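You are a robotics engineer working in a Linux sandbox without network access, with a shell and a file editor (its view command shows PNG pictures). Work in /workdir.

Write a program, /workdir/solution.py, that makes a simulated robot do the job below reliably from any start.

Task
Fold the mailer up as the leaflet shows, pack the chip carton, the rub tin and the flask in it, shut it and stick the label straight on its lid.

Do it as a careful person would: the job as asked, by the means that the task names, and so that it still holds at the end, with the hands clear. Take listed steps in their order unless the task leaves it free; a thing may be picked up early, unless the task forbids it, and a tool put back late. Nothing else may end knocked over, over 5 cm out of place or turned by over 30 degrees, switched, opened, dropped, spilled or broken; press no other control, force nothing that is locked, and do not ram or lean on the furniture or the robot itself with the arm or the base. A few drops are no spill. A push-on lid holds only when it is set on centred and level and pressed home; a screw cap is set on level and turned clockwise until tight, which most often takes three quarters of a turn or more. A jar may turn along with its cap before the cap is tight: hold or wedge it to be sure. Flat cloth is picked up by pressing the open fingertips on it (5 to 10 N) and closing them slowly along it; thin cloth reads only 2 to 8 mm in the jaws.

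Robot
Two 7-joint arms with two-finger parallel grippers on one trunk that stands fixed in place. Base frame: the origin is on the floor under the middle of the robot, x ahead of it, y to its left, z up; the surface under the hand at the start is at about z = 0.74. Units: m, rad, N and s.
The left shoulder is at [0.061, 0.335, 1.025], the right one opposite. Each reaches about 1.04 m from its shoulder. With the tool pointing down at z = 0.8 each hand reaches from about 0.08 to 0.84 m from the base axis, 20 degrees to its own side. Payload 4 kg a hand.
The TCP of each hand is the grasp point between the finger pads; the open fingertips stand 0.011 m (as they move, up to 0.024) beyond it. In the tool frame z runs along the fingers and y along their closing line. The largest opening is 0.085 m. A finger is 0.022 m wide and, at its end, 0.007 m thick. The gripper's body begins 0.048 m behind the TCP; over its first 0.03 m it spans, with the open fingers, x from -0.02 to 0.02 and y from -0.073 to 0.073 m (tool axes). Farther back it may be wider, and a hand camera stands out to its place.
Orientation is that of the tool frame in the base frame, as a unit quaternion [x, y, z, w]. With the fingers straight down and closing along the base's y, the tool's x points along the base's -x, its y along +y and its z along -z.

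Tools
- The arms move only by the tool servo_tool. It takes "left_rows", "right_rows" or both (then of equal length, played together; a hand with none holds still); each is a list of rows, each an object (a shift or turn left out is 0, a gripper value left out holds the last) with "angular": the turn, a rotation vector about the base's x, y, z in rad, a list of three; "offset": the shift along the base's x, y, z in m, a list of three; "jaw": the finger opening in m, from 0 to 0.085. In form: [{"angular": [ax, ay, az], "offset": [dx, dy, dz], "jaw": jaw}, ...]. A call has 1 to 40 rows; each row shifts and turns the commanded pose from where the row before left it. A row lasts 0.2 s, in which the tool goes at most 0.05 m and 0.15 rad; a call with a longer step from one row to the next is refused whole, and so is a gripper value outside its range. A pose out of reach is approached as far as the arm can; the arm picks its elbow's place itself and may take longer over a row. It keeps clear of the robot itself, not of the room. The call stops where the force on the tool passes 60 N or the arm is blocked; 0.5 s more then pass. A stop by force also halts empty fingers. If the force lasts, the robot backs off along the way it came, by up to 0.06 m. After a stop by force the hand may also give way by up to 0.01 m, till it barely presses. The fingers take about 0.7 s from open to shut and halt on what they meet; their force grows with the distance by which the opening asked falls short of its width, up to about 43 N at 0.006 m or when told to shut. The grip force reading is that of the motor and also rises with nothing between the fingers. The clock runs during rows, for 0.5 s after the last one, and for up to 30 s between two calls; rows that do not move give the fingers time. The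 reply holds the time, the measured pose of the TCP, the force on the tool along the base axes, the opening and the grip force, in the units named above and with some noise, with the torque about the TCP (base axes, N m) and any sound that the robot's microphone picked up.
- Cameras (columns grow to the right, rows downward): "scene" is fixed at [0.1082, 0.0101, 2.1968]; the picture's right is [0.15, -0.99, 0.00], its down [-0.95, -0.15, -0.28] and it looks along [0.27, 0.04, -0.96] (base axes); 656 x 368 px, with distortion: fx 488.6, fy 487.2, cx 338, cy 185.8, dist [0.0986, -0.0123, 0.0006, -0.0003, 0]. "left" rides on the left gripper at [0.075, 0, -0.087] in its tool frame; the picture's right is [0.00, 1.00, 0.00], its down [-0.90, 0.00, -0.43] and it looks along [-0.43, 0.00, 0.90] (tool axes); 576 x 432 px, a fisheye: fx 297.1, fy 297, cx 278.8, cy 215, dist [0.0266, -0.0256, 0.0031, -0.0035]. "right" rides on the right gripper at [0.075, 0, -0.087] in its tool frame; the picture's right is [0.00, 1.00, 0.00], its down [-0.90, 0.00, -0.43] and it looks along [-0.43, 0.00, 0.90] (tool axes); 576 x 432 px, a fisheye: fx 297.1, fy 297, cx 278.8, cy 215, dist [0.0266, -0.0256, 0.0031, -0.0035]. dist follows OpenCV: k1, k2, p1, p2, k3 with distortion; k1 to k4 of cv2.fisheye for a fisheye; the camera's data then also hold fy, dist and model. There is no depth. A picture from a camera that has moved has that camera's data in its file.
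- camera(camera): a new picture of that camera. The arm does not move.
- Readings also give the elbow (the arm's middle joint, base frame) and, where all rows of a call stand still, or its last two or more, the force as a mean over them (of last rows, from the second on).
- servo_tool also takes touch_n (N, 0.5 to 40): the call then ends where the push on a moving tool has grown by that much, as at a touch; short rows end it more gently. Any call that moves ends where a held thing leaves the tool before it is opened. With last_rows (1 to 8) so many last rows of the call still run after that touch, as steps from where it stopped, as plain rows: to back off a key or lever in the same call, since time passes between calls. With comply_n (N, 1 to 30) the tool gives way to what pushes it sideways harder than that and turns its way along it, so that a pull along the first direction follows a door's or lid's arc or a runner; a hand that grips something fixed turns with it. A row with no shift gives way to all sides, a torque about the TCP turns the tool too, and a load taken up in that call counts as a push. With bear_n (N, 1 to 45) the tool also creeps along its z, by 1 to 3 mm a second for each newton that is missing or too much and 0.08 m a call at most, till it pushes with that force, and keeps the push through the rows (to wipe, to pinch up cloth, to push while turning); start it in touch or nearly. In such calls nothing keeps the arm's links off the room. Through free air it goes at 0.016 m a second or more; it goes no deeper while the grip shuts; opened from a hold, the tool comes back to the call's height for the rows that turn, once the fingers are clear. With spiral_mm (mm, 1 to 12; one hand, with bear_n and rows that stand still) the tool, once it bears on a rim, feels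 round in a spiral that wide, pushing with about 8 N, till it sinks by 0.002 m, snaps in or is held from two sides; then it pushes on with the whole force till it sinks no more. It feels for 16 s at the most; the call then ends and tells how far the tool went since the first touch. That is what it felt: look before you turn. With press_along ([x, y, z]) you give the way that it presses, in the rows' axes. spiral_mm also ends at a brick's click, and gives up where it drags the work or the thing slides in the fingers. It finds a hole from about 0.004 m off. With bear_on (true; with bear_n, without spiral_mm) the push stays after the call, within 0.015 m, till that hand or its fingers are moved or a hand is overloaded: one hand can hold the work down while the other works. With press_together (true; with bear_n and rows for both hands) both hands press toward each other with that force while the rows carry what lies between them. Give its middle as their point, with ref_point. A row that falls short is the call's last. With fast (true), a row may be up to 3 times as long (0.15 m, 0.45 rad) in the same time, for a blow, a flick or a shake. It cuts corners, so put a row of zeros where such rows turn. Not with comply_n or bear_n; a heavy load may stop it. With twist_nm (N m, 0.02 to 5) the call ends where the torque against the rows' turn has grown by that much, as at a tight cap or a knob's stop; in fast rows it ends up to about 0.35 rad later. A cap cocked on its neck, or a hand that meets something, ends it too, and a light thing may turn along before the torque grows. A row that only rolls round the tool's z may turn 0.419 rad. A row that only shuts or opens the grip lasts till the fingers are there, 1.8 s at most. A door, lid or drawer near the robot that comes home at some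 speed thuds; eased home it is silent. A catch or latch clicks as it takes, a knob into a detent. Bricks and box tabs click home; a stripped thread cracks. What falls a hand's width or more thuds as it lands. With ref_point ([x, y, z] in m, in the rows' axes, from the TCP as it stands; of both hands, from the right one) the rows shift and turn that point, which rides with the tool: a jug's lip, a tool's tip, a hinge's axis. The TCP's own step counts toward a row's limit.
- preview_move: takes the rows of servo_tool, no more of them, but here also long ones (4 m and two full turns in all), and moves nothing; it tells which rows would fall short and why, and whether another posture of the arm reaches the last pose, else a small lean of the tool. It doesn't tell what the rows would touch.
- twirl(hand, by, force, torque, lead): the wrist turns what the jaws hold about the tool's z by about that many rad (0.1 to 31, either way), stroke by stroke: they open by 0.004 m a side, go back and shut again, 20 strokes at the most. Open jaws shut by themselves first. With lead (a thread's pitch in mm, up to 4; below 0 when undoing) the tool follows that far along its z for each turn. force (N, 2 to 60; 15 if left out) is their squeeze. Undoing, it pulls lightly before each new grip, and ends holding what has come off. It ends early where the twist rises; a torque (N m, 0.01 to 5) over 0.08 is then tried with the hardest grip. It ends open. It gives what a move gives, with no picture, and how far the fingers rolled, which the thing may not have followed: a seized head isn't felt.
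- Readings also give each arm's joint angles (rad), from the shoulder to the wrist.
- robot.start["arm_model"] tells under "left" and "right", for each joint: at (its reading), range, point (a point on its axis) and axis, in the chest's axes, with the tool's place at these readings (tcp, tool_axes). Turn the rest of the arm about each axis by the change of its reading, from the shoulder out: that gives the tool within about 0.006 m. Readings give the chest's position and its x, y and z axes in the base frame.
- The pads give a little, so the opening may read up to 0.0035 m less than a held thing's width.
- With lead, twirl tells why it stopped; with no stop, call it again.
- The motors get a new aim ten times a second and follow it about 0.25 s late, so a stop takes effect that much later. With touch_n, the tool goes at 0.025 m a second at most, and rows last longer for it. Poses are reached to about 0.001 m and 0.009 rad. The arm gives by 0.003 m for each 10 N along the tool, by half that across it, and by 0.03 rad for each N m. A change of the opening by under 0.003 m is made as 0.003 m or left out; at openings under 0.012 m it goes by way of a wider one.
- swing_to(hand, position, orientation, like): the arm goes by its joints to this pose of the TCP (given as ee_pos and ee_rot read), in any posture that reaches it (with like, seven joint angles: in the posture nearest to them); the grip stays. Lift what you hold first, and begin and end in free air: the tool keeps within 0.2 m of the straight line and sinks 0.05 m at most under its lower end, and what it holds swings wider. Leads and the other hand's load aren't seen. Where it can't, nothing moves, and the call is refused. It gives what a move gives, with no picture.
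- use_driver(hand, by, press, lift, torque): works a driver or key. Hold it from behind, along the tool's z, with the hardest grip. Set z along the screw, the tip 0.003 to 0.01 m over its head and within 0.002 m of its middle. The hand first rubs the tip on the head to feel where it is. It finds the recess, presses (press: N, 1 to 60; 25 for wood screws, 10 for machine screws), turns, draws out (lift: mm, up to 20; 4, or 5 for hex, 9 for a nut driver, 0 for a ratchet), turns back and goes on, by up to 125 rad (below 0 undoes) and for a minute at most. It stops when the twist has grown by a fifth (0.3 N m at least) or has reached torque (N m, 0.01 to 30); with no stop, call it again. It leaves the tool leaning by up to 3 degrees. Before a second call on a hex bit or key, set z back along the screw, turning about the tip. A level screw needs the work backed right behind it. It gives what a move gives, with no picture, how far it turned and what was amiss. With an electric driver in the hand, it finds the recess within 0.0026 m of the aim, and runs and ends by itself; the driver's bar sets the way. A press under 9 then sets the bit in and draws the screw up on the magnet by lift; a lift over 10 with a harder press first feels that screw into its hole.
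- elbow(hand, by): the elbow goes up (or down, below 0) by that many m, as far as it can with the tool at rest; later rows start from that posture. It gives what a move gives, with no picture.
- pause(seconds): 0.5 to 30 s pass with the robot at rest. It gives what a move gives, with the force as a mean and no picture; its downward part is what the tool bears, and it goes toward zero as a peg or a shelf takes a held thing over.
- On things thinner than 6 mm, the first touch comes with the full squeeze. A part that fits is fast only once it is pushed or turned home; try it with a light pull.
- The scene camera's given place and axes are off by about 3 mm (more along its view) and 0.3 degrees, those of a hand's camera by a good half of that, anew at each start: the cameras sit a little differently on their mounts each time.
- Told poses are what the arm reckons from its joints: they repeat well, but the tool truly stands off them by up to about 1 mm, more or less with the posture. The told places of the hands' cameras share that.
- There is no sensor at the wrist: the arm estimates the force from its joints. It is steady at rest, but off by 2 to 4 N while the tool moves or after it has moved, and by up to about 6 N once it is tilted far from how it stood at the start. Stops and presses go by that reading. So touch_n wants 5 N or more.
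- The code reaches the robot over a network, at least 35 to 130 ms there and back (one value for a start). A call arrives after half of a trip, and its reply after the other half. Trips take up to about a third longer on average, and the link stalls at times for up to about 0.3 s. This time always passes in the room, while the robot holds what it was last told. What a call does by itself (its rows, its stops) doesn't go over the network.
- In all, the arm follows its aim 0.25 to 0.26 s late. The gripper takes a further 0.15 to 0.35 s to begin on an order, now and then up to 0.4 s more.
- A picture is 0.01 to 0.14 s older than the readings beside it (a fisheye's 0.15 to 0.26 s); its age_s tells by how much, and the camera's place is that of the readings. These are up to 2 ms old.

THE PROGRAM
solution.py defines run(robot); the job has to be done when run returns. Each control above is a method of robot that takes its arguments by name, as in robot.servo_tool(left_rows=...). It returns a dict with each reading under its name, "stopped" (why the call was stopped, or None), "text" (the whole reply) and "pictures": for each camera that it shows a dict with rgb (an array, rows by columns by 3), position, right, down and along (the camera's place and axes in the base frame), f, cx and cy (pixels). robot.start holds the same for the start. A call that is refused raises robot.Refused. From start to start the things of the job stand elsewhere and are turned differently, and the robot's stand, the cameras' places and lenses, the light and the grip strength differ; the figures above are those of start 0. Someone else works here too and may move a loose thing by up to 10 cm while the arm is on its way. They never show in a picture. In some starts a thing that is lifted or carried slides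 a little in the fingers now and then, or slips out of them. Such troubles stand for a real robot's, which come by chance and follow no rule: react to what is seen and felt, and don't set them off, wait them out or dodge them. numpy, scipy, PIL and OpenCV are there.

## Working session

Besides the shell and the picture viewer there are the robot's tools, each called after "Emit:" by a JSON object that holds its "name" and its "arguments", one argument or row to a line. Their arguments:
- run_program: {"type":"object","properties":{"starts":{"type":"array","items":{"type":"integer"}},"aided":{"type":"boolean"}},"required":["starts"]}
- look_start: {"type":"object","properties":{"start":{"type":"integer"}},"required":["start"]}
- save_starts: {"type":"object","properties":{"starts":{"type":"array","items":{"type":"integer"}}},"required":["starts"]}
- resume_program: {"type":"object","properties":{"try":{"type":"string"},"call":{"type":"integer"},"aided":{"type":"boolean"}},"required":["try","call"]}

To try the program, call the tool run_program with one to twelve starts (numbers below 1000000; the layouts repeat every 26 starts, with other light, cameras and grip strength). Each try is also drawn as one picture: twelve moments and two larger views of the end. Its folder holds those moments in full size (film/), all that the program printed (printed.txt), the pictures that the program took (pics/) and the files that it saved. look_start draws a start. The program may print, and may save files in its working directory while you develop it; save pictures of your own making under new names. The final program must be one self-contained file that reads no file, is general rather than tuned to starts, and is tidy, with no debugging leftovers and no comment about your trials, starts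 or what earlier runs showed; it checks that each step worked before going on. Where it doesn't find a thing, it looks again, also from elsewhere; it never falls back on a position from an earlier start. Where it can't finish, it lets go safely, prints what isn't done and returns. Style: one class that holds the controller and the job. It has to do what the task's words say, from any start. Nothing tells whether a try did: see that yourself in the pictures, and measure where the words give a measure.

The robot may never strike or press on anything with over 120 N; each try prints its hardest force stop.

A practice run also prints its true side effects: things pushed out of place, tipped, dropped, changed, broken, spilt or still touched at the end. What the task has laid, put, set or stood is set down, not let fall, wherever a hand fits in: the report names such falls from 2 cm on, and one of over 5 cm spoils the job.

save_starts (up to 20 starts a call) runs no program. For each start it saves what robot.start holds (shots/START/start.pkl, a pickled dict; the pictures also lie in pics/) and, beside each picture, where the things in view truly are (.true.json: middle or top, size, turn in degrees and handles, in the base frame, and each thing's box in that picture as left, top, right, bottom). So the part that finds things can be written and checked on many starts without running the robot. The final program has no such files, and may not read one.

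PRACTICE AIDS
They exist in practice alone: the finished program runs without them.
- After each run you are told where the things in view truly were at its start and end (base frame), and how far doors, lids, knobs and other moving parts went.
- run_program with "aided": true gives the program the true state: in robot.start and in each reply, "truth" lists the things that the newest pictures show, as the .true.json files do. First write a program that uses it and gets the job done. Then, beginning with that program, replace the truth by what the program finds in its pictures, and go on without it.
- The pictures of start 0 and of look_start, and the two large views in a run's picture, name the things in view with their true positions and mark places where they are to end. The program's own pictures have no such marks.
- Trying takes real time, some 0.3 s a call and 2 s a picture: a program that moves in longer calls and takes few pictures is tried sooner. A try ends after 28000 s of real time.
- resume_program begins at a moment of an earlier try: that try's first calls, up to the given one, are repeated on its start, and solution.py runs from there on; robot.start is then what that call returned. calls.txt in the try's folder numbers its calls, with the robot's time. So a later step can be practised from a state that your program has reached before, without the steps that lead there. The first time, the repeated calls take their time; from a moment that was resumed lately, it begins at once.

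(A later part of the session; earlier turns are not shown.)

```bash
cd /workdir; ls; ls dev; wc -l dev/*.py; cat dev/core.py
```

```text
dev
geo.py
pics
runs
shots
solution.py
start0
L
base0.py
clear.py
core.py
core_old.py
dry.py
mk.sh
ops.py
ops_old.py
swv.py
tiles.py
util.py
   26 dev/base0.py
   49 dev/clear.py
  267 dev/core.py
  326 dev/core_old.py
   30 dev/dry.py
  142 dev/ops.py
   44 dev/ops_old.py
   25 dev/swv.py
   21 dev/tiles.py
   23 dev/util.py
  953 total
import time, pickle
import numpy as np
import cv2
from scipy.spatial.transform import Rotation as Rot
np.set_printoptions(precision=4,suppress=True,linewidth=200)

HANDS = {-1: "left", 1: "right"}
SIDE = {"left": -1, "right": 1}
X, Y, Z = np.eye(3)
LIMITS = np.array([3.054, 2.199, 3.054, 2.53, 3.054, 2.042, 3.054])
LOG=open('log.txt','w')
def log(*a):
    print(*a,file=LOG,flush=True)
def fmt(v,n=0): return ','.join('%.*f'%(n,x) for x in v)
def vec(*a): return np.array(a,float)
def turn(axis, degrees):
    return Rot.from_rotvec(np.radians(degrees) * np.asarray(axis, float)).as_matrix()
def unit(v):
    v = np.asarray(v, float)
    return v / np.linalg.norm(v)
def tool(z, x):
    z = unit(z); x = unit(np.asarray(x) - z * np.dot(x, z))
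    return np.column_stack([x, np.cross(z, x), z])
def lean(camera, u=0.0, v=0.0):
    """tool pointing down, its wrist leaning by u and v degrees toward +x and +y"""
    return tool(-vec(np.tan(np.radians(u)), np.tan(np.radians(v)), 1), camera)
def tip_length(jaw):
    return 0.011 + 0.93 * (np.sqrt(0.0571 ** 2 - (0.0376 - (0.085 - jaw) / 2) ** 2) - 0.043)
def sind(a): return np.sin(np.radians(a))
def cosd(a): return np.cos(np.radians(a))
def span(a,b,step=6): return np.linspace(a,b,int(abs(b-a)/step)+2)
FINGER=np.array([(x,y,z) for x in (-0.011,0.011) for y,z in ((0,0),(0.007,0),(0.012,-0.005))])
SHUT=np.vstack([FINGER,FINGER*[1,-1,1]])

def posture(hand, p, R, swivel, flip=1):
    s = SIDE[hand]
    S = np.array([0.06, -0.33 * s, 1.025])
    d = p - 0.3096 * R[:, 2] - S
    D = np.linalg.norm(d); L1, L2 = 0.4208, 0.3143
    if D > L1 + L2 - 0.004 or D<0.2: return None
    n = d / D
    up = unit(Z - n * n[2]); out = s * np.cross(n, up)
    a = (L1 ** 2 - L2 ** 2 + D * D) / (2 * D)
    E = a * n + np.sqrt(L1 ** 2 - a * a) * (np.cos(swivel) * up + np.sin(swivel) * out)
    a1, a2 = np.arctan2(E[1], E[0]), np.arccos(E[2] / L1)
    M = Rot.from_euler("ZY", [a1, a2]).as_matrix()
    b = M.T @ (d - E) / L2
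    a3, a4 = np.arctan2(b[1], b[0]), np.arccos(np.clip(b[2], -1, 1))
    M = M @ Rot.from_euler("ZY", [a3, a4]).as_matrix()
    W = M.T @ R @ np.diag([-1.0, -1.0, 1.0])
    a6 = flip * np.arccos(np.clip(W[2, 2], -1, 1))
    a5, a7 = np.arctan2(flip * W[1, 2], flip * W[0, 2]), np.arctan2(flip * W[2, 1], -flip * W[2, 0])
    return np.array([s * a1, a2, -s * a3, a4, -s * a5, a6, -s * a7])

def rodrigues(a,t):
    K=np.array([[0,-a[2],a[1]],[a[2],0,-a[0]],[-a[1],a[0],0]]); return np.eye(3)+np.sin(t)*K+(1-np.cos(t))*K@K

class Core:
    def __init__(self, robot):
        self.robot = robot
        self.now = robot.start
        self.model = robot.start.get('arm_model') or ARM_MODEL
        self.aim = {h: self.pose(h) for h in SIDE}
        self.jaw = {h: self.now[h + "_opening"] if self.now[h + "_opening"]>0.012 else 0.0 for h in SIDE}
        self.T={}; self.calls=0
        self.note(robot.start)
        if 'mailer' not in self.T: self.pic('scene')
        self.frame()

    # ---- truth
    def note(self, r):
        if 'truth' not in r: return
        for t in self.T.values(): t['old']=True
        for t in r['truth']: self.T[t['name'].replace('mailer ','')]=dict(t)
        if hasattr(self,'M'):
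            for w,sg in (('back',1),('front',-1)):
                if self.T.get(w+' wall',{'old':1}).get('old'):
                    for n in ('left %s ear'%w,'right %s ear'%w):
                        t=self.T.get(n)
                        if t and not t.get('old'):
                            a=np.array(t['axis']); th=np.degrees(np.arctan2(a[2],sg*a@self.M[:,1]))%180
                            self.T[w+' wall']=dict(now=th if th<175 else 0)
    def frame(self):
        m=self.T['mailer']; self.C=np.array(m['centre']); self.C[2]=0.74
        self.yaw=m['yaw']; self.M=turn(Z,m['yaw'])
    def angles(self,all=False):
        ab=lambda n:''.join(w[0] for w in n.split())
        last=self.__dict__.setdefault('last',{}); out=[]
        for n,t in sorted(self.T.items()):
            if 'now' in t and (abs(t['now']-last.get(n,0))>1.4 or all and abs(t['now'])>1.4):
                last[n]=t['now']; out.append('%s=%d%s'%(ab(n),round(t['now']),'?'*t.get('old',0)))
        m=self.T['mailer']; d=self.M.T@(np.array(m['centre'])-self.C-[0,0,0.001])*1000; a=(m['yaw']-self.yaw+180)%360-180
        if np.abs(d).max()>1.4 or a or m['tilt']: out.append('M%s(%s) y%d t%d'%('?'*m.get('old',0),fmt(d,0),a,m['tilt']))
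        return ' '.join(out)
    def report(self, tag, hands):
        r=self.now; self.note(r); self.calls+=1
        seen=self.__dict__.setdefault('seen',{h:np.zeros(3) for h in SIDE})
        hands=list(hands)+[h for h in SIDE if h not in hands and np.abs(self.force(h)-seen[h]).max()>4]
        for h in hands: seen[h]=self.force(h)
        extra=[l for l in r['text'].split('\n') if not l.startswith(('stopped','left_','right_','chest','time','left joints','right joints','stops so'))]
        log('%d %.0fs'%(self.calls,r['time']),tag,*['%s(%s) e(%s) F(%s)'%(h[0],fmt(self.tip(h)*1000),fmt(self.M.T@(self.pose(h)[0]-self.aim[h][0])*1000),fmt(self.force(h)))+(' o%.0f'%(r[h+'_opening']*1000) if r[h+'_opening']>0.0005 else '')+(' g%.0f'%r[h+'_gripper_force'] if r[h+'_opening']>0.0005 and r[h+'_gripper_force']>2 else '') for h in hands],('TOUCH' if 'as much as was asked' in (r['stopped'] or '') else (r['stopped'] or '').split(';')[0][8:120]),*extra,'|',self.angles())
    def pic(self, c):
        r=self.robot.camera(camera=c); self.note(r); self.calls+=1
        if hasattr(self,'M'): log(self.calls,'pic',c,self.angles(True))
        return r['pictures'][c]

    # ---- state
    def pose(self, hand):
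        return np.array(self.now[hand + "_ee_pos"]), Rot.from_quat(self.now[hand + "_ee_rot"]).as_matrix()
    def force(self, hand):
        return self.M.T@self.now[hand + "_contact_force"]
    def tip(self,h):
        p,R=self.pose(h); return self.M.T@(p+R[:,2]*tip_length(self.now[h+'_opening'])-self.C)
    def here(self,h):
        p,R=self.aim[h]; j=self.jaw[h]; return self.M.T@(p+R[:,2]*tip_length(j)-self.C), self.M.T@R, j
    def world(self,tip,R,jaw):
        return self.C+self.M@(tip-R[:,2]*tip_length(jaw)), self.M@R, jaw
    def chain(self,hand,q):
        m=self.model[hand]; R,t=np.eye(3),vec(0,0,1.025); P=[];A=[]
        for at,p,a,qi in zip(m['at'],m['point'],m['axis'],q):
            p,a=np.array(p),unit(a); P.append(R@p+t); A.append(R@a)
            Ri=rodrigues(a,qi-at); t=t+R@(p-Ri@p); R=R@Ri
        p=R@m['tcp']+t; P=np.array(P);A=np.array(A)
        return p,R@np.array(m['tool_axes']).T,np.vstack([np.cross(A,p-P).T,A.T]),P
    def swivel(self,hand,q=None):
        P=self.chain(hand,self.now[hand+'_joint angles'] if q is None else q)[3]; s=SIDE[hand]; S=vec(0.06,-0.33*s,1.025); n=unit(P[5]-S); up=unit(Z-n*n[2]); e=P[3]-S
        return np.degrees(np.arctan2(e@(s*np.cross(n,up)),e@up))
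    def follow(self,hand,path,q=None):
        """joint angles along a path of world poses"""
        q=np.array(self.now[hand+'_joint angles'] if q is None else q); out=[]
        for p,R,_ in path:
            for _ in range(12):
                p1,R1,J,_=self.chain(hand,q); e=np.r_[p-p1,Rot.from_matrix(R@R1.T).as_rotvec()]
                if np.abs(e).max()<0.004: break
                d=J.T@np.linalg.solve(J@J.T+1e-4*np.eye(6),e); q=q+d/max(1,np.abs(d).max()/0.25)
            out.append(q)
        return np.array(out)

    # ---- motion
    def rows(self, hand, path, speed, spin):
        p0, R0 = self.aim[hand]; out = []
        for p,R,jaw in path:
            d, a = p - p0, Rot.from_matrix(R @ R0.T).as_rotvec()
            n = max(1, int(np.ceil(max(np.linalg.norm(d) / (0.2 * speed), np.linalg.norm(a) / (0.2 * spin)) - 1e-6)))
            for i in range(1,n+1):
                out.append(dict(offset=(d / n).tolist(), angular=(a / n).tolist(), jaw=float(np.clip(self.jaw[hand]+(jaw-self.jaw[hand])*i/n,0,0.085))))
            p0, R0, self.jaw[hand] = p, R, jaw
        self.aim[hand]=(p0,R0)
        return out
    def move(self, paths, speed=0.22, spin=0.7, tag='', **kw):
        rows = {h:self.rows(h,[self.world(*w) for w in path],speed,spin) for h,path in paths.items()}
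        n = max(map(len, rows.values()))
        for h in rows: rows[h] += [{"offset":[0,0,0]}] * (n - len(rows[h]))
        i=0
        while i<n:
            self.now = self.robot.servo_tool(**{h + "_rows": r[i:i + 40] for h, r in rows.items()}, **kw)
            bad = self.now["stopped"] or "out of reach" in self.now["text"]
            if bad and 'left the tool' in (self.now['stopped'] or ''):
                import re
                log('   resumed after:',self.now['stopped'][:60]); self.calls+=1
                i+=int(re.search(r'row (\d+)',self.now['stopped']).group(1)); bad=False
                for h,r in rows.items():
                    p,R=self.aim[h]
                    for row in r[i:][::-1]: p,R=p-row['offset'],Rot.from_rotvec(row.get('angular',[0,0,0])).as_matrix().T@R
                    p1,R1=self.pose(h); r.insert(i,dict(offset=np.clip(p-p1,-0.028,0.028).tolist(),angular=np.clip(Rot.from_matrix(R@R1.T).as_rotvec(),-0.085,0.085).tolist()))
                n+=1; continue
            if bad: break
            i+=40; self.calls+=i<n
        self.report(tag, list(rows))
        if 'out of reach' in self.now['text']:
            log(*[(h,self.now[h+'_joint angles']) for h in rows]); raise RuntimeError('reach')
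        if bad or 'bear_n' in kw or 'comply_n' in kw:
            for h in rows: self.sync(h)
        return not bad
    def run(self,h,path,speed=0.22,tag='',**kw): return self.move({h:path},speed,tag=tag,**kw)
    def shift(self,h,d=0.0,speed=0.22,tag='',jaw=None,**kw):
        p,R,j=self.here(h); return self.run(h,[(p+d,R,j if jaw is None else jaw)],speed,tag,**kw)
    def grip(self,h,jaw,tag='grip'):
        self.now=self.robot.servo_tool(**{h+'_rows':[dict(jaw=float(jaw))]}); self.jaw[h]=jaw; self.report(tag,[h])
    def sync(self,h): self.aim[h]=(self.pose(h)[0],self.aim[h][1])
    def pause(self,s,h):
        self.now=self.robot.pause(seconds=s); self.report('pause',[h])
    def strain(self,hand,q):
        """how far the joint angles of a motion come into their margins"""
        over=np.maximum(np.abs(q)-LIMITS+[0.2,0.1,0.2,0.06,0.3,0.08,0.3],0).max(0).sum()+max(0,0.3-q[:,3].min())
        sw=[self.swivel(hand,x) for x in q[::3]]
        return over+max(0,-22-min(sw),max(sw)-68)/60
    def routes(self,start,goal,top):
        (p0,R0,j0),(p,R,jaw)=start,goal
        a=np.r_[p0[:2],max(p0[2],top)]; b=np.r_[p[:2],max(p[2],top)]
        ax=np.cross(R0[:,2],R[:,2]); ang=np.arctan2(np.linalg.norm(ax),R0[:,2]@R[:,2]); ax=ax/(np.linalg.norm(ax)+1e-12)
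        D=(rodrigues(ax,ang)@R0).T@R; roll=np.arctan2(D[1,0],D[0,0])
        for r in (roll,roll-2*np.pi*np.sign(roll)):
            if abs(r)>5.6: continue
            n=int(max(np.hypot(r,ang)/0.28,np.linalg.norm(b-a)/0.088))+1
            yield [(a+(b-a)*t,rodrigues(ax,ang*t)@R0@rodrigues(Z,r*t),jaw if t else j0) for t in np.linspace(0,1,n+1)]+[goal]
    def best_route(self,hand,start,q,goal,top,then):
        tried=[(self.strain(hand,self.follow(hand,[self.world(*w) for w in path+list(then)],q))+0.0005*len(path),path) for path in self.routes(start,goal,top)]
        return min(tried,key=lambda t:t[0])
    def travel(self,hand,goal,top=0.12,then=(),tag='travel'):
        then=list(then)[::2]
        cost,path=self.best_route(hand,self.here(hand),None,goal,top,then)
        if cost>0.05:
            s=SIDE[hand]; spot=vec(s*0.27,-0.04,0.17); R=tool(-Z,goal[1][:,0]*[1,1,0]+1e-3*X); options=[]
            for sw in (25,40,10,55,-5):
                for roll in (0,60,-60):
                    rest=(spot,turn(Z,roll)@R,self.jaw[hand]); q=posture(hand,*self.world(*rest)[:2],np.radians(sw))
                    if q is not None: options.append((self.best_route(hand,rest,q,goal,top,then)[0]+0.0003*abs(sw-25),rest,q))
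            better,rest,q=min(options,key=lambda t:t[0])
            log('   cost %.2f, via rest %.2f sw%d'%(cost,better,self.swivel(hand,q)))
            if better<cost-0.04:
                ways=[]
                for roll in (0,45,-45,90,-90,180):
                    for way in self.routes(self.here(hand),(spot,turn(Z,roll)@rest[1],rest[2]),top):
                        j=self.follow(hand,[self.world(*w) for w in way]); ways.append((10*self.strain(hand,j)+np.abs(j[-1]-q).max(),way))
                self.run(hand,min(ways,key=lambda t:t[0])[1],tag='to rest')
                self.swing(hand,rest,q)
                path=self.best_route(hand,self.here(hand),None,goal,top,then)[1]
        self.run(hand,path,tag=tag)
        log('   q',fmt(self.now[hand+'_joint angles'],1),'sw%d'%self.swivel(hand))
    def swing(self, hand, goal, q):
        p,R,_=self.world(*goal)
        self.now = self.robot.swing_to(hand=hand, position=p.tolist(), orientation=Rot.from_matrix(R).as_quat().tolist(), like=q.tolist())
        self.aim[hand] = (p, R)
        self.report('swing', [hand])
    def bear(self,h,want,zero,tries=2):
        """steps the aim until the force on the tool is the wanted one"""
        for _ in range(tries):
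            lack=np.nan_to_num(want-(self.force(h)-zero))
            if np.abs(lack).max()<2.5: break
            self.shift(h,-np.clip(lack*[0.0005,0.0006,0.00055],-0.012,0.012),0.06,'bear')
    def hold(self,h,u,v,R,want,top=0.12):
        self.travel(h,(vec(u,v,0.008),R,0.085),top); self.sync(h); zero=self.force(h)
        self.shift(h,-0.014*Z,0.05,'down')
        self.bear(h,want,zero)
    def unhold(self,h,up=0.05):
        p,R,j=self.here(h); t=self.tip(h)
        self.run(h,[(t+0.002*Z,R,j),(t+up*Z,R,j)],tag='unhold')
ARM_MODEL={'left': {'at': [0.14067, 0.1138, 0.46321, 1.62769, -0.05184, 1.41127, -2.81365], 'point': [[0.06, 0.33, -0.1284], [0.0608, 0.3353, 0.0], [0.0853, 0.3383, 0.209], [0.111, 0.3289, 0.4177], [0.3078, 0.3892, 0.3845], [0.4069, 0.4227, 0.3677], [0.4071, 0.4225, 0.2003]], 'axis': [[0.0, 0.0, -1.0], [0.1402, 0.9901, 0.0], [0.1124, -0.0159, 0.9935], [-0.3142, 0.948, 0.0507], [0.9348, 0.3182, -0.158], [-0.3223, 0.9466, -0.0004], [0.001, -0.0001, -1.0]], 'tcp': [0.4072, 0.4225, 0.0582], 'tool_axes': [[-1.0, -0.0003, -0.001], [-0.0003, 1.0, -0.0001], [0.001, -0.0001, -1.0]]}, 'right': {'at': [0.84544, 0.43965, -0.0103, 1.42384, 0.00419, 1.27723, 2.28446], 'point': [[0.06, -0.33, -0.1284], [0.064, -0.3336, 0.0], [0.1282, -0.2708, 0.1904], [0.1828, -0.1996, 0.3808], [0.3088, -0.0447, 0.3206], [0.3752, 0.032, 0.2901], [0.3751, 0.0323, 0.1226]], 'axis': [[0.0, 0.0, 1.0], [-0.7482, 0.6634, 0.0], [-0.2824, -0.3185, -0.9049], [-0.7544, 0.6564, 0.0044], [-0.6276, -0.7231, 0.2886], [-0.7552, 0.6555, 0.0004], [-0.0002, -0.0008, 1.0]], 'tcp': [0.3751, 0.0324, -0.0194], 'tool_axes': [[-1.0, 0.0012, -0.0002], [0.0012, 1.0, 0.0008], [0.0002, 0.0008, -1.0]]}}

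def mirrored(half): return half+[(-u,v) for u,v in half[::-1]]
def panels():
    """name: (parent, point on the crease, direction away from it, outline), all in the flat blank"""
    P={'base':(None,None,None,mirrored([(0.0983,-0.059),(0.0983,0.059)])),
       'front':('base',(0,-0.059),-Y,mirrored([(0.096,-0.059),(0.096,-0.1293)])),
       'back':('base',(0,0.059),Y,mirrored([(0.096,0.059),(0.096,0.1301)])),
       'lid':('back',(0,0.1301),Y,mirrored([(0.088,0.1301),(0.088,0.2446)])),
       'tuck':('lid',(0,0.2446),Y,mirrored([(0.083,0.2446),(0.083,0.285),(0.076,0.302),(0.06,0.3085)]))}
    for s,side in HANDS.items():
        f=lambda pts,t=1:[(s*u,t*v) for u,v in pts]
        strip=lambda a,b,va,vb:f([(a,-va),(b,-vb),(b,vb),(a,va)])
        for t,wall in ((-1,'front'),(1,'back')):
            P[f'{side} {wall} ear']=(wall,(s*0.095,0),s*X,f([(0.095,0.1275),(0.125,0.125),(0.149,0.112),(0.149,0.066),(0.145,0.062),(0.095,0.062)],t))
        P[side+' outer']=('base',(s*0.0983,0),s*X,strip(0.0983,0.1693,0.0603,0.0603))
        P[side+' top']=(side+' outer',(s*0.1693,0),s*X,strip(0.1693,0.1762,0.0603,0.0563))
        P[side+' inner']=(side+' top',(s*0.1762,0),s*X,strip(0.1762,0.2445,0.0563,0.053))
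        P[side+' wing']=('lid',(s*0.087,0),s*X,f([(0.087,0.132),(0.105,0.138),(0.127,0.153),(0.148,0.181),(0.148,0.216),(0.087,0.237)]))
    return P
PANELS=panels()
def fold(angles):
    """name: (rotation, shift) that takes a panel from the flat blank to its place"""
    out={}
    for name,(parent,point,away,_) in PANELS.items():
        if parent is None: out[name]=np.eye(3),np.zeros(3); continue
        R,t=out[parent]; h=vec(*point,0.0015); r=rodrigues(np.cross(away,Z),np.radians(angles.get(name,0)))
        out[name]=R@r,t+R@(h-r@h)
    return out
```

```bash
cd /workdir; cat dev/ops.py; tail -30 solution.py; cat dev/mk.sh dev/L; cat dev/clear.py
```

```text
nan=np.nan
def against(hinge,out,up,angle,reach,R,shape=SHUT,gap=0.0015):
    """tip place at which the shape touches the underside of a flap turned from out toward up"""
    e=out*cosd(angle)+up*sind(angle); n=out*sind(angle)-up*cosd(angle)
    return hinge+reach*e+(gap+(shape@R.T@-n).max())*n

def prise(c,h,hinge,out,length,R,push,to=44,top=0.1):
    back=(SHUT[SHUT[:,2]==0]@R.T@-out).max()
    def P(a,press): return (hinge+(length-press)*(out*cosd(a)+Z*sind(a))+back*out+z0*Z,R,0.0)
    z0=0.006; c.travel(h,P(0,-0.006),top); c.sync(h); zero=c.force(h)
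    z0=-0.0008; press=0.003
    c.run(h,[P(0,-0.006),P(0,press)],0.03,'press')
    for _ in range(4):
        lack=push-(c.force(h)-zero)@out
        if lack<1.5: break
        press+=min(0.004,lack/2200); c.run(h,[P(0,press)],0.03,'press')
    c.run(h,[P(a,press) for a in span(2,to,4)],0.04,'prise')
    c.run(h,[P(a,press) for a in span(to,to/2,5)]+[P(to/2,-0.014)],0.06,'off')

def shove_path(hinge,out,reach,R,a0,a1):
    return [(against(hinge,out,Z,a,reach,R(a)),R(a),0.0) for a in span(a0,a1)]

def front1(c):
    c.hold('right',0.03,0.035,lean(-Y,0,12),vec(0,4,32))
    hinge=vec(-0.015,-0.059,0.0)
    prise(c,'left',hinge-0.01*X,-Y,0.0703,lean(X,0,-3),13)
    R=lambda a: lean(X,0,np.interp(a,[20,90],[-25,-10]))
    path=shove_path(hinge+0.0015*Z,-Y,0.058,R,22,105)
    c.run('left',[(path[0][0]-0.02*Y,)+path[0][1:]]+path,0.08,'shove')
    c.run('left',shove_path(hinge+0.0015*Z,-Y,0.058,R,105,45),0.1,'back')

def back1(c):
    h='left'; c.frame()
    prise(c,h,vec(-0.095,0.092,0),-X,0.054,lean(Y,-3,0),9)
    ear=lambda th,ep: turn(X,th)@turn(Y,ep)
    R0=tool(X*cosd(28)-Y*sind(28),Y); R=ear(0,55)@R0
    hinge=vec(-0.095,0.088,0.0015); e=lambda a: -X*cosd(a)+Z*sind(a)
    def P(a,d,j=0.03): return (hinge+0.054*e(a)-0.0015*e(a+90)-d*e(55)+e(145)*j/2,R,j)
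    a=P(16,0.003)
    c.travel(h,(a[0]-0.012*X+0.03*Z,R,0.03),0)
    c.run(h,[(a[0]-0.012*X,R,0.03),a]+[P(16+39*t,0.003+0.025*t) for t in np.linspace(0,1,7)[1:]],0.06,'grab')
    c.run(h,[P(55,0.028,0.003)[:2]+(0.0,)],0.03,'pinch')
    c.unhold('right')
    c.hold('right',0.195,0.0,lean(X,10,0),vec(0,-3,34),top=0.06)
    H=vec(-0.095,0.059,0.0015); rel=ear(0,55).T@(c.here(h)[0]-H)
    def G(th,ep): return (H+ear(th,ep)@rel,ear(th,ep)@R0,0.0)
    ep=lambda th: np.interp(th,[20,85],[55,0])
    c.run(h,[G(t,ep(t)) for t in np.arange(5,126,5)],0.08,'stroke',spin=0.6)
    c.pause(2,h)
    c.run(h,[G(t,0) for t in np.arange(120,64,-5)],0.06,'back',spin=0.6)
    c.grip(h,0.03)
    c.shift(h,-c.here(h)[1][:,2]*0.07,tag='up')
    hinge=vec(0.01,0.059,0.0015)
    R=lambda a: lean(X,*np.interp(a,[90,135],[1,0])*vec(-30,25))
    path=shove_path(hinge,Y,0.06,R,65,158); a=path[0]
    c.run(h,[(a[0]+0.06*Y-0.2*X,)+a[1:],(a[0]+0.06*Y,)+a[1:]],tag='behind')
    c.run(h,path,0.08,'shove'); c.pause(5,h)
    c.run(h,shove_path(hinge,Y,0.06,R,158,80),0.08,'back')
    p,R,j=c.here(h)
    c.run(h,[(p+0.03*Y,R,j),(p+0.03*Y-0.22*X,R,j),(vec(-0.24,-0.1,0.11),lean(X),j)],tag='away')

def front2(c):
    h='left'; hinge=vec(0.02,-0.059,0.0015)
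    R=lambda a: lean(X,-10,np.interp(a,[50,90,130],[-20,-15,-10]))
    path=shove_path(hinge,-Y,0.058,R,45,158)
    c.travel(h,(path[0][0]-0.02*Y,)+path[0][1:],0.1)
    c.run(h,path,0.08,'shove'); c.pause(5,h)
    c.run(h,shove_path(hinge,-Y,0.058,R,158,75),0.08,'back')
    c.shift(h,0.06*Z)

def against(hinge,out,up,angle,length,overlap,R,shape=SHUT):
    """tip place at which the fingers touch the underside of a flap that is turned from out toward up"""
    e=out*cosd(angle)+up*sind(angle); n=out*sind(angle)-up*cosd(angle); f=-R[:,2]
    if f@n>=0 or f@e<0.3: return hinge+(length-overlap)*e+(0.0015+(shape@R.T@-n).max())*n
    g=unit(e*(f@e)+n*(f@n)); m=unit(n-g*(n@g)); edge=hinge+length*e+0.0015*n
    side=(shape@R.T@-m).max()
    return edge+side*m-g*min(overlap,(edge[2]+side*m[2]-0.005)/max(g[2],1e-6))
def shove_path(hinge,out,length,overlap,R,a0,a1):
    return [(against(hinge,out,Z,a,length,overlap,R(a)),R(a),0.0) for a in span(a0,a1)]

def handle_pose(s,jaw=0.0): return (vec(s*0.05,-0.0605,0.044),lean(s*X,s*20,-2),jaw)
def handle(c,s):
    h=HANDS[s]; p,R,j=handle_pose(s,0.045)
    c.travel(h,(p-0.045*R[:,2]-0.003*Y,R,j),0.13); c.run(h,[(p-0.003*Y,R,j)],0.1,'down')
    c.run(h,[(p,R,0.02)],0.03,'close'); c.grip(h,0.0)
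def unhandle(c,s):
    h=HANDS[s]; c.grip(h,0.03); c.shift(h,-0.06*c.here(h)[1][:,2],tag='up')

def back_ear_path(s,a0,a1,wall=86):
    hinge=vec(s*0.095,0.059+0.03*cosd(wall),0.03)
    R=lambda a: lean(s*X,s*np.interp(a,[0,60,95,130,160],[45,45,32,15,5]),-np.interp(a,[0,45,90,130,160],[0,20,21,22,23]))
    return [(against(hinge,s*X,-Y,a,0.054,0.013,R(a)),R(a),0.0) for a in span(a0,a1,8)]
def front_ear_path(s,a0,a1):
    hinge=vec(s*0.095,-0.059,0.036)
    R=lambda a: lean(-Y,s*np.interp(a,[0,90,160],[5,8,5]),np.interp(a,[0,45,130,160],[-8,0,6,8]))
    return [(against(hinge,s*X,Y,a,0.054,0.013,R(a)),R(a),0.0) for a in span(a0,a1,8)]
def ears(c,s,to=158):
    h=HANDS[s]
    path=back_ear_path(s,-22,to); p,R,j=path[0]
    c.travel(h,(p+0.05*s*X+0.008*Y+0.02*Z,R,j),0.12,path)
    c.run(h,[(p+0.008*Y,R,j)]+path,0.09,'back ear'); c.pause(4,h)
    c.run(h,back_ear_path(s,to,75),0.1,'ease')
    path=front_ear_path(s,-22,to); p,R,j=path[0]
    c.shift(h,0.07*Z); c.travel(h,(p-0.01*Y,R,j),0.1,path)
    c.run(h,path,0.09,'front ear'); c.pause(4,h)
    c.run(h,front_ear_path(s,to,75),0.1,'ease')

def fork(hinge,out,up,angle,length,overlap,R,toward,jaw):
    """pose in which the finger that is away from toward touches the underside of the flap"""
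    k=np.sign(R[:,1]@toward); y=k*R[:,1]
    return against(hinge,out,up,angle,length,overlap,R,FINGER*[1,-k,1]),y
def chain_angles(t):
    a=np.interp(t,[0,20,60,115],[0,8,35,90]); b=np.interp(t,[0,20,60,115,192],[0,10,17,22,90]); return a,b,t-a-b
def chain_path(s,t0,t1):
    out=s*X; path=[]; e=lambda a: out*cosd(a)+Z*sind(a)
    for t in span(t0,t1,6):
        a,b,_=chain_angles(t); hinge=vec(s*0.0983,0,0.0015)+0.071*e(a)+0.0069*e(a+b)
        R=lean(-Y,s*np.interp(t,[20,60,110,150,200,255],[30,30,20,10,15,0]),-6)
        reach=np.interp(t,[50,105,192,215,245],[0.048,0.013,0.013,0.028,0.04])
        pad,y=fork(hinge,out,Z,t,0.0683,0.0683-reach,R,out,0)
        if t<150: jaw=np.interp(t,[60,130],[0.012,0.04])
        else: jaw=(np.interp(t,[150,185,205],[0.128,0.11,0.1008])-s*pad[0])/(y@out)
        path.append((pad+y*jaw/2,R,jaw))
    return path
def lift_chain(c,s):
    h=HANDS[s]; out=s*X; hinge=vec(s*0.0983,0,0.0015)
    def P(a,press=None,dz=0):
        if press is None: press=np.interp(a,[0,8,20,45],[0.003,0.004,0.008,0.011])
        k=np.interp(a,[3,14],[2,30]); R=lean(-Y,s*k,-6); f=out*sind(k)+Z*cosd(k); m=out*cosd(k)-Z*sind(k)
        return (hinge+(0.1462-press)*(out*cosd(a)+Z*sind(a))+0.006*m-np.interp(a,[5,20],[0.0021,0.004])*f+dz*Z,R,0.0)
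    c.travel(h,P(0,-0.007,0.006),0.1,[P(a) for a in (0,10,20,45)]+chain_path(s,20,270))
    c.run(h,[P(0,-0.007),P(0)],0.03,'press')
    c.run(h,[P(a) for a in span(1,14,1.5)],0.04,'prise')
    c.run(h,[P(a) for a in span(16,28,3)],0.06,'prise')
    c.run(h,[P(a) for a in span(30,48,3)],0.06,'prise')
    c.run(h,[P(a) for a in span(45,22,5)]+[P(22,-0.02)],0.08,'off')
def roll_chain(c,s):
    h=HANDS[s]; p,R,j=chain_path(s,20,21)[0]
    c.run(h,[(p+0.02*s*X+0.01*Z,R,j),(p+0.02*s*X,R,j)],0.1,'behind')
    for a,b in ((20,80),(80,120),(120,160),(160,195),(195,220),(220,245),(245,266)): c.run(h,chain_path(s,a,b),0.08,'roll%d'%b)
    c.run(h,[(vec(s*0.095,0,0.033),c.here(h)[1],0.0)],0.03); c.pause(1,h); c.shift(h,-0.008*Z,0.02)
    c.grip(h,0.025); c.shift(h,0.07*Z)
    for t in span(t0,t1,6):
        a,b,_=chain_angles(t); hinge=vec(s*0.0983,0,0.0015)+0.071*e(a)+0.0069*e(a+b)
        R=lean(-Y,s*np.interp(t,[20,60,110,150,200,255],[30,30,20,10,15,0]),-6)
        reach=np.interp(t,[50,105,192,215,245],[0.048,0.013,0.013,0.028,0.04])
        pad,y=fork(hinge,out,Z,t,0.0683,0.0683-reach,R,out,0)
        if t<150: jaw=np.interp(t,[60,130],[0.012,0.04])
        else: jaw=(np.interp(t,[150,185,205],[0.128,0.11,0.1008])-s*pad[0])/(y@out)
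        path.append((pad+y*jaw/2,R,jaw))
    return path
def lift_chain(c,s):
    h=HANDS[s]; out=s*X; hinge=vec(s*0.0983,0,0.0015)
    def P(a,press=None,dz=0):
        if press is None: press=np.interp(a,[0,8,20,45],[0.003,0.004,0.008,0.011])
        k=np.interp(a,[3,14],[2,30]); R=lean(-Y,s*k,-6); f=out*sind(k)+Z*cosd(k); m=out*cosd(k)-Z*sind(k)
        return (hinge+(0.1462-press)*(out*cosd(a)+Z*sind(a))+0.006*m-np.interp(a,[5,20],[0.0021,0.004])*f+dz*Z,R,0.0)
    c.travel(h,P(0,-0.007,0.006),0.1,[P(a) for a in (0,10,20,45)]+chain_path(s,20,270))
    c.run(h,[P(0,-0.007),P(0)],0.03,'press')
    c.run(h,[P(a) for a in span(1,14,1.5)],0.04,'prise')
    c.run(h,[P(a) for a in span(16,28,3)],0.06,'prise')
    c.run(h,[P(a) for a in span(30,48,3)],0.06,'prise')
    c.run(h,[P(a) for a in span(45,22,5)]+[P(22,-0.02)],0.08,'off')
def roll_chain(c,s):
    h=HANDS[s]; p,R,j=chain_path(s,20,21)[0]
    c.run(h,[(p+0.02*s*X+0.01*Z,R,j),(p+0.02*s*X,R,j)],0.1,'behind')
    for a,b in ((20,80),(80,120),(120,160),(160,195),(195,220),(220,245),(245,266)): c.run(h,chain_path(s,a,b),0.08,'roll%d'%b)
    c.run(h,[(vec(s*0.095,0,0.033),c.here(h)[1],0.0)],0.03); c.pause(1,h); c.shift(h,-0.008*Z,0.02)
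    c.grip(h,0.025); c.shift(h,0.07*Z)
def run(robot):
    c=Core(robot); c.pic('scene'); c.pic('left'); c.C=vec(0.45,0.029,0.74); c.yaw=-89; c.M=turn(Z,-89); c.jaw['right']=0
    roll_chain(c,-1); c.pic('left'); c.pic('scene')
#!/bin/bash
cat /workdir/dev/core.py /workdir/dev/ops.py - > /workdir/solution.py
#!/bin/bash
d=$(ls -d /workdir/runs/* | tail -${1:-1} | head -1); echo $d; cat $d/log.txt
import os; _d=os.getcwd(); os.chdir('/tmp')
exec(open('/workdir/dev/core.py').read()); exec(open('/workdir/dev/ops.py').read()); os.chdir(_d)
from scipy.spatial import cKDTree
from functools import lru_cache
def slab(z0,z1,x,y,step=0.003):
    """surface points; x(z),y(z) give intervals; z from the TCP"""
    pts=[]
    for z in np.linspace(z0,z1,int(abs(z1-z0)/step)+2):
        (a,b),(c,d)=x(z),y(z); xs=np.linspace(a,b,int((b-a)/step)+2); ys=np.linspace(c,d,int((d-c)/step)+2)
        g=np.array([(u,v,z) for u in xs for v in ys]); 
        pts.append(g if z in(z0,z1) else g[(g[:,0]==a)|(g[:,0]==b)|(g[:,1]==c)|(g[:,1]==d)])
    return np.vstack(pts)
def cyl(z0,z1,r): return np.array([(r*np.cos(a),r*np.sin(a),z) for z in np.arange(z1,z0,0.004) for a in np.arange(0,6.28,0.1)])
FIX={'body':np.vstack([cyl(-0.1,-0.31,0.045)[lambda: 0] if 0 else cyl(-0.13,-0.31,0.045),cyl(-0.085,-0.13,0.038)]),
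 'box':slab(-0.082,-0.12,lambda z:(-0.055,-0.03),lambda z:(-0.02,0.02)),
 'cam':np.vstack([slab(-0.083,-0.115,lambda z:(0.068,0.1),lambda z:(-0.015,0.015)),slab(-0.13,-0.16,lambda z:(0.03,0.075),lambda z:(-0.045,0.045),0.005)])}
@lru_cache(None)
def gripper(j):
    t=tip_length(j); w=0.055+0.018*j/0.085; m=[1,-1,1]
    f=slab(t,t-0.037,lambda z:(-0.011,0.011),lambda z:(j/2,j/2+np.interp(t-z,[0,0.005],[0.007,0.012])),0.002)
    xs=lambda z:np.interp(-z,[0.013,0.045,0.06],[0.013,0.015,0.019])*np.array([-1,1])
    l=slab(t-0.037,-0.085,xs,lambda z:(j/2*np.interp(-z,[0.037-t,0.048,0.0485],[1,0.4,0]),np.interp(-z,[0.037-t,0.058,0.075,0.085],[j/2+0.012,w,w,0.04])))
    return dict(FIX,f1=f,f2=f*m,link=np.vstack([l,l*m]))
RES=0.001; MAP={}
for n,p in PANELS.items():
    im=np.zeros((900,900),np.uint8); cv2.fillPoly(im,[np.round((np.array(p[3])+0.45)/RES*16).astype(np.int32)],1,shift=4)
    MAP[n]=cv2.distanceTransform(1-im,cv2.DIST_L2,5)*RES
def cloud(w):
    tip,R,j=w; p=tip-R[:,2]*tip_length(j); return {k:v@R.T+p for k,v in gripper(round(j,3)).items()}
def check(tag,path,angles,other=None,limit=0.006):
    """angles: dict or list of dicts"""
    worst={}
    tree=cKDTree(np.vstack(list(cloud(other).values()))) if other is not None else None
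    for i,w in enumerate(path):
        F=fold(angles[i] if isinstance(angles,list) else angles)
        for part,pts in cloud(w).items():
            d={'table':pts[:,2].min()}
            if tree is not None: d['hand']=tree.query(pts[::5],distance_upper_bound=0.1)[0].min()-0.025
            for n,(R,t) in F.items():
                q=(pts-t)@R; ij=np.clip(np.round((q[:,:2]+0.45)/RES).astype(int),0,899)
                a=MAP[n][ij[:,1],ij[:,0]]; b=np.abs(q[:,2]-0.0015)-0.0015
                inside=a==0
                x=np.where(inside,b,np.hypot(a,np.maximum(b,0))).min()
                if x<0 and inside.any():
                    near=np.hypot(a,b)<0.004; x=-min(0.0015+0*x,1)-0.001*(inside&(b<0.001)).sum()**0.5*0 if (q[inside&(b<0.004),2]>0.003).any() and (q[inside&(b<0.004),2]<0).any() else x
                d[n]=x
            for n,x in d.items():
                if x<limit: worst.setdefault((part,n),[]).append((x,i))
    print(tag,len(path),'; '.join('%s/%s %.0f@%d(%d-%d)'%(a,b,min(v)[0]*1000,min(v)[1],v[0][1],v[-1][1]) for (a,b),v in worst.items()))
```

Emit:
{"name": "resume_program", "arguments": {
  "try": "031_start17",
  "call": 74,
  "aided": true
}}

```text
start 17: the program ran to its end; ended at 266 s after 18 calls; force stops 0; side effects: wm box front is still touched; wm box left inner is still touched; picture: runs/032_start17/film.png
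truly, at the start (base frame, m): mailer middle [0.435, 0.029, 0.741], turned -86.0 degrees; chip carton middle [0.531, 0.374, 0.748], turned 33.0 degrees; mailer inside top [0.439, 0.03, 0.743], turned -86.0 degrees; rub tin middle [0.609, 0.51, 0.748], turned 135.0 degrees; flask middle [0.698, 0.334, 0.748], turned 78.0 degrees; label middle [0.462, -0.363, 0.815], turned -58.0 degrees; mailer left inner wall middle [0.419, 0.24, 0.741], turned to 0.0 degrees (shut 90.0, open 0.0); mailer left wall top middle [0.421, 0.202, 0.741], turned to 0.0 degrees (shut 90.0, open 0.0); mailer left outer wall middle [0.424, 0.163, 0.741], turned to -0.0 degrees (shut 90.0, open 0.0); mailer left back ear middle [0.518, 0.158, 0.741], turned to 0.0 degrees (shut 90.0, open 0.0); mailer right outer wall middle [0.445, -0.104, 0.741], turned to -0.0 degrees (shut 90.0, open 0.0); mailer right wall top middle [0.448, -0.143, 0.741], turned to 0.0 degrees (shut 90.0, open 0.0); mailer right inner wall middle [0.451, -0.181, 0.741], turned to 0.0 degrees (shut 90.0, open 0.0); mailer right back ear middle [0.537, -0.085, 0.741], turned to 0.0 degrees (shut 90.0, open 0.0); mailer left front ear middle [0.333, 0.143, 0.741], turned to -0.0 degrees (shut 90.0, open 0.0); mailer right front ear middle [0.351, -0.099, 0.741], turned to -0.0 degrees (shut 90.0, open 0.0)
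truly, at the end (base frame, m): mailer middle [0.45, 0.029, 0.743], turned -89.0 degrees; chip carton middle [0.531, 0.374, 0.748], turned 33.0 degrees; mailer inside top [0.454, 0.029, 0.745], turned -89.0 degrees; rub tin middle [0.609, 0.51, 0.748], turned 135.0 degrees; flask middle [0.698, 0.334, 0.748], turned 78.0 degrees; label middle [0.462, -0.363, 0.815], turned -58.0 degrees; mailer left inner wall middle [0.448, 0.136, 0.821], turned to 69.3 degrees (shut 90.0, open 0.0); mailer front wall middle [0.39, 0.027, 0.778], turned to 88.0 degrees (shut 90.0, open 0.0); mailer left wall top middle [0.447, 0.168, 0.806], turned to 36.3 degrees (shut 90.0, open 0.0); mailer right front ear middle [0.388, -0.094, 0.775], turned to -9.8 degrees (shut 90.0, open 0.0); mailer left front ear middle [0.415, 0.124, 0.78], turned to 87.8 degrees (shut 90.0, open 0.0); mailer left back ear middle [0.49, 0.126, 0.784], turned to 85.8 degrees (shut 90.0, open 0.0); mailer left outer wall middle [0.448, 0.148, 0.774], turned to 53.6 degrees (shut 90.0, open 0.0); mailer left lid wing middle [0.536, 0.142, 0.87], turned to 1.3 degrees (shut 90.0, open 0.0); mailer right outer wall middle [0.453, -0.105, 0.741], turned to 0.9 degrees (shut 90.0, open 0.0); mailer lid middle [0.539, 0.029, 0.868], turned to -0.1 degrees (shut 90.0, open 0.0)
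truly, parts that move: mailer left inner wall turns from 90 (shut) to 0 (open) degrees: 0 at the start, 0 to 111.6 on the way, 69.3 at the end; mailer left wall top turns from 90 (shut) to 0 (open) degrees: 0 at the start, 0 to 68.1 on the way, 36.3 at the end; mailer left outer wall turns from 90 (shut) to 0 (open) degrees: -0 at the start, -0 to 90.3 on the way, 53.6 at the end; mailer left back ear turns from 90 (shut) to 0 (open) degrees: 0 at the start, -3.6 to 148.9 on the way, 85.8 at the end; mailer right outer wall turns from 90 (shut) to 0 (open) degrees: -0 at the start, -0 to 1.2 on the way, 0.9 at the end; mailer right wall top turns from 90 (shut) to 0 (open) degrees: 0 at the start, -0.6 to 0 on the way, -0.5 at the end; mailer right inner wall turns from 90 (shut) to 0 (open) degrees: 0 at the start, 0 to 0.5 on the way, 0.5 at the end; mailer right back ear turns from 90 (shut) to 0 (open) degrees: 0 at the start, -12.2 to 0 on the way, -12.1 at the end
```

```bash
cd /workdir; dev/L
```

```text
/workdir/runs/032_start17
1 pic scene bw=76 fw=88 lfe=88 liw=3 low=8 lwt=12 rbe=-12 rfe=-10
2 pic left bw=76 fw=88 lfe=88 liw=3 low=8 lwt=12 rbe=-12 rfe=-10
3 236s behind l(-265,1,9) e(1,1,0) F(-1,2,3) o12  | 
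4 240s roll80 l(-166,-0,88) e(1,-0,0) F(-2,2,1) o20  | lbe=86 liw=10 low=52 lwt=22
5 242s roll120 l(-112,1,88) e(-0,1,0) F(-4,2,1) o36  | lbe=91 lfe=90 liw=7 low=90 lwt=20
6 245s roll160 l(-101,1,82) e(1,1,2) F(-2,1,4) o43  | lbe=93 liw=13 lwt=43
7 247s roll195 l(-88,1,71) e(2,1,3) F(-2,0,8) o32 g2  | lbe=98 liw=27 lwt=68
8 250s roll220 l(-84,2,58) e(0,2,5) F(-3,1,11) o41 g11  | lbe=93 liw=76 lwt=57
9 252s roll245 l(-85,3,48) e(3,3,10) F(-1,3,18) o44 g20  | lbe=89 liw=96 low=89 lwt=52
10 254s roll266 l(-85,4,45) e(9,4,10) F(8,3,16) o44 g18  | liw=104 lwt=48
11 254s  l(-85,3,45) e(10,3,9) F(8,4,16) o44 g18  | liw=105
12 256s pause l(-85,3,44) e(10,3,9) F(8,3,16) o44 g18  | bw=78 liw=107 lwt=46
13 258s  l(-87,3,34) e(8,3,6) F(7,3,10) o48 g15 r(48,-62,43) e(-2,-1,0) F(-6,-0,2) o3 g28  | M(-2,-2,1) y1 t0
14 264s grip l(-86,3,34) e(10,3,6) F(-1,2,-0) o47 g12  | liw=112 M(-0,-2,1) y0 t0
   resumed after: stopped in row 2 (left hand): the held thing left the tool; 
16 266s  l(-95,0,95) e(0,0,0) F(-1,-0,-2) o25 r(51,-60,44) e(1,1,0) F(-2,-1,2) o3 g28  | bw=76 lbe=86 lfe=88 liw=69 low=54 lwt=36 M(0,0,2) y0 t1
17 pic left bw=77 fw=88 lbe=86 lfe=88 liw=69 low=54 lwt=36 rbe=-12? rfe=-10 M(0,0,2) y0 t1
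18 pic scene bw=77 fw=88 lbe=86 lfe=88 liw=69 low=54 lwt=36 rbe=-12? rfe=-10 M(0,0,2) y0 t1
```

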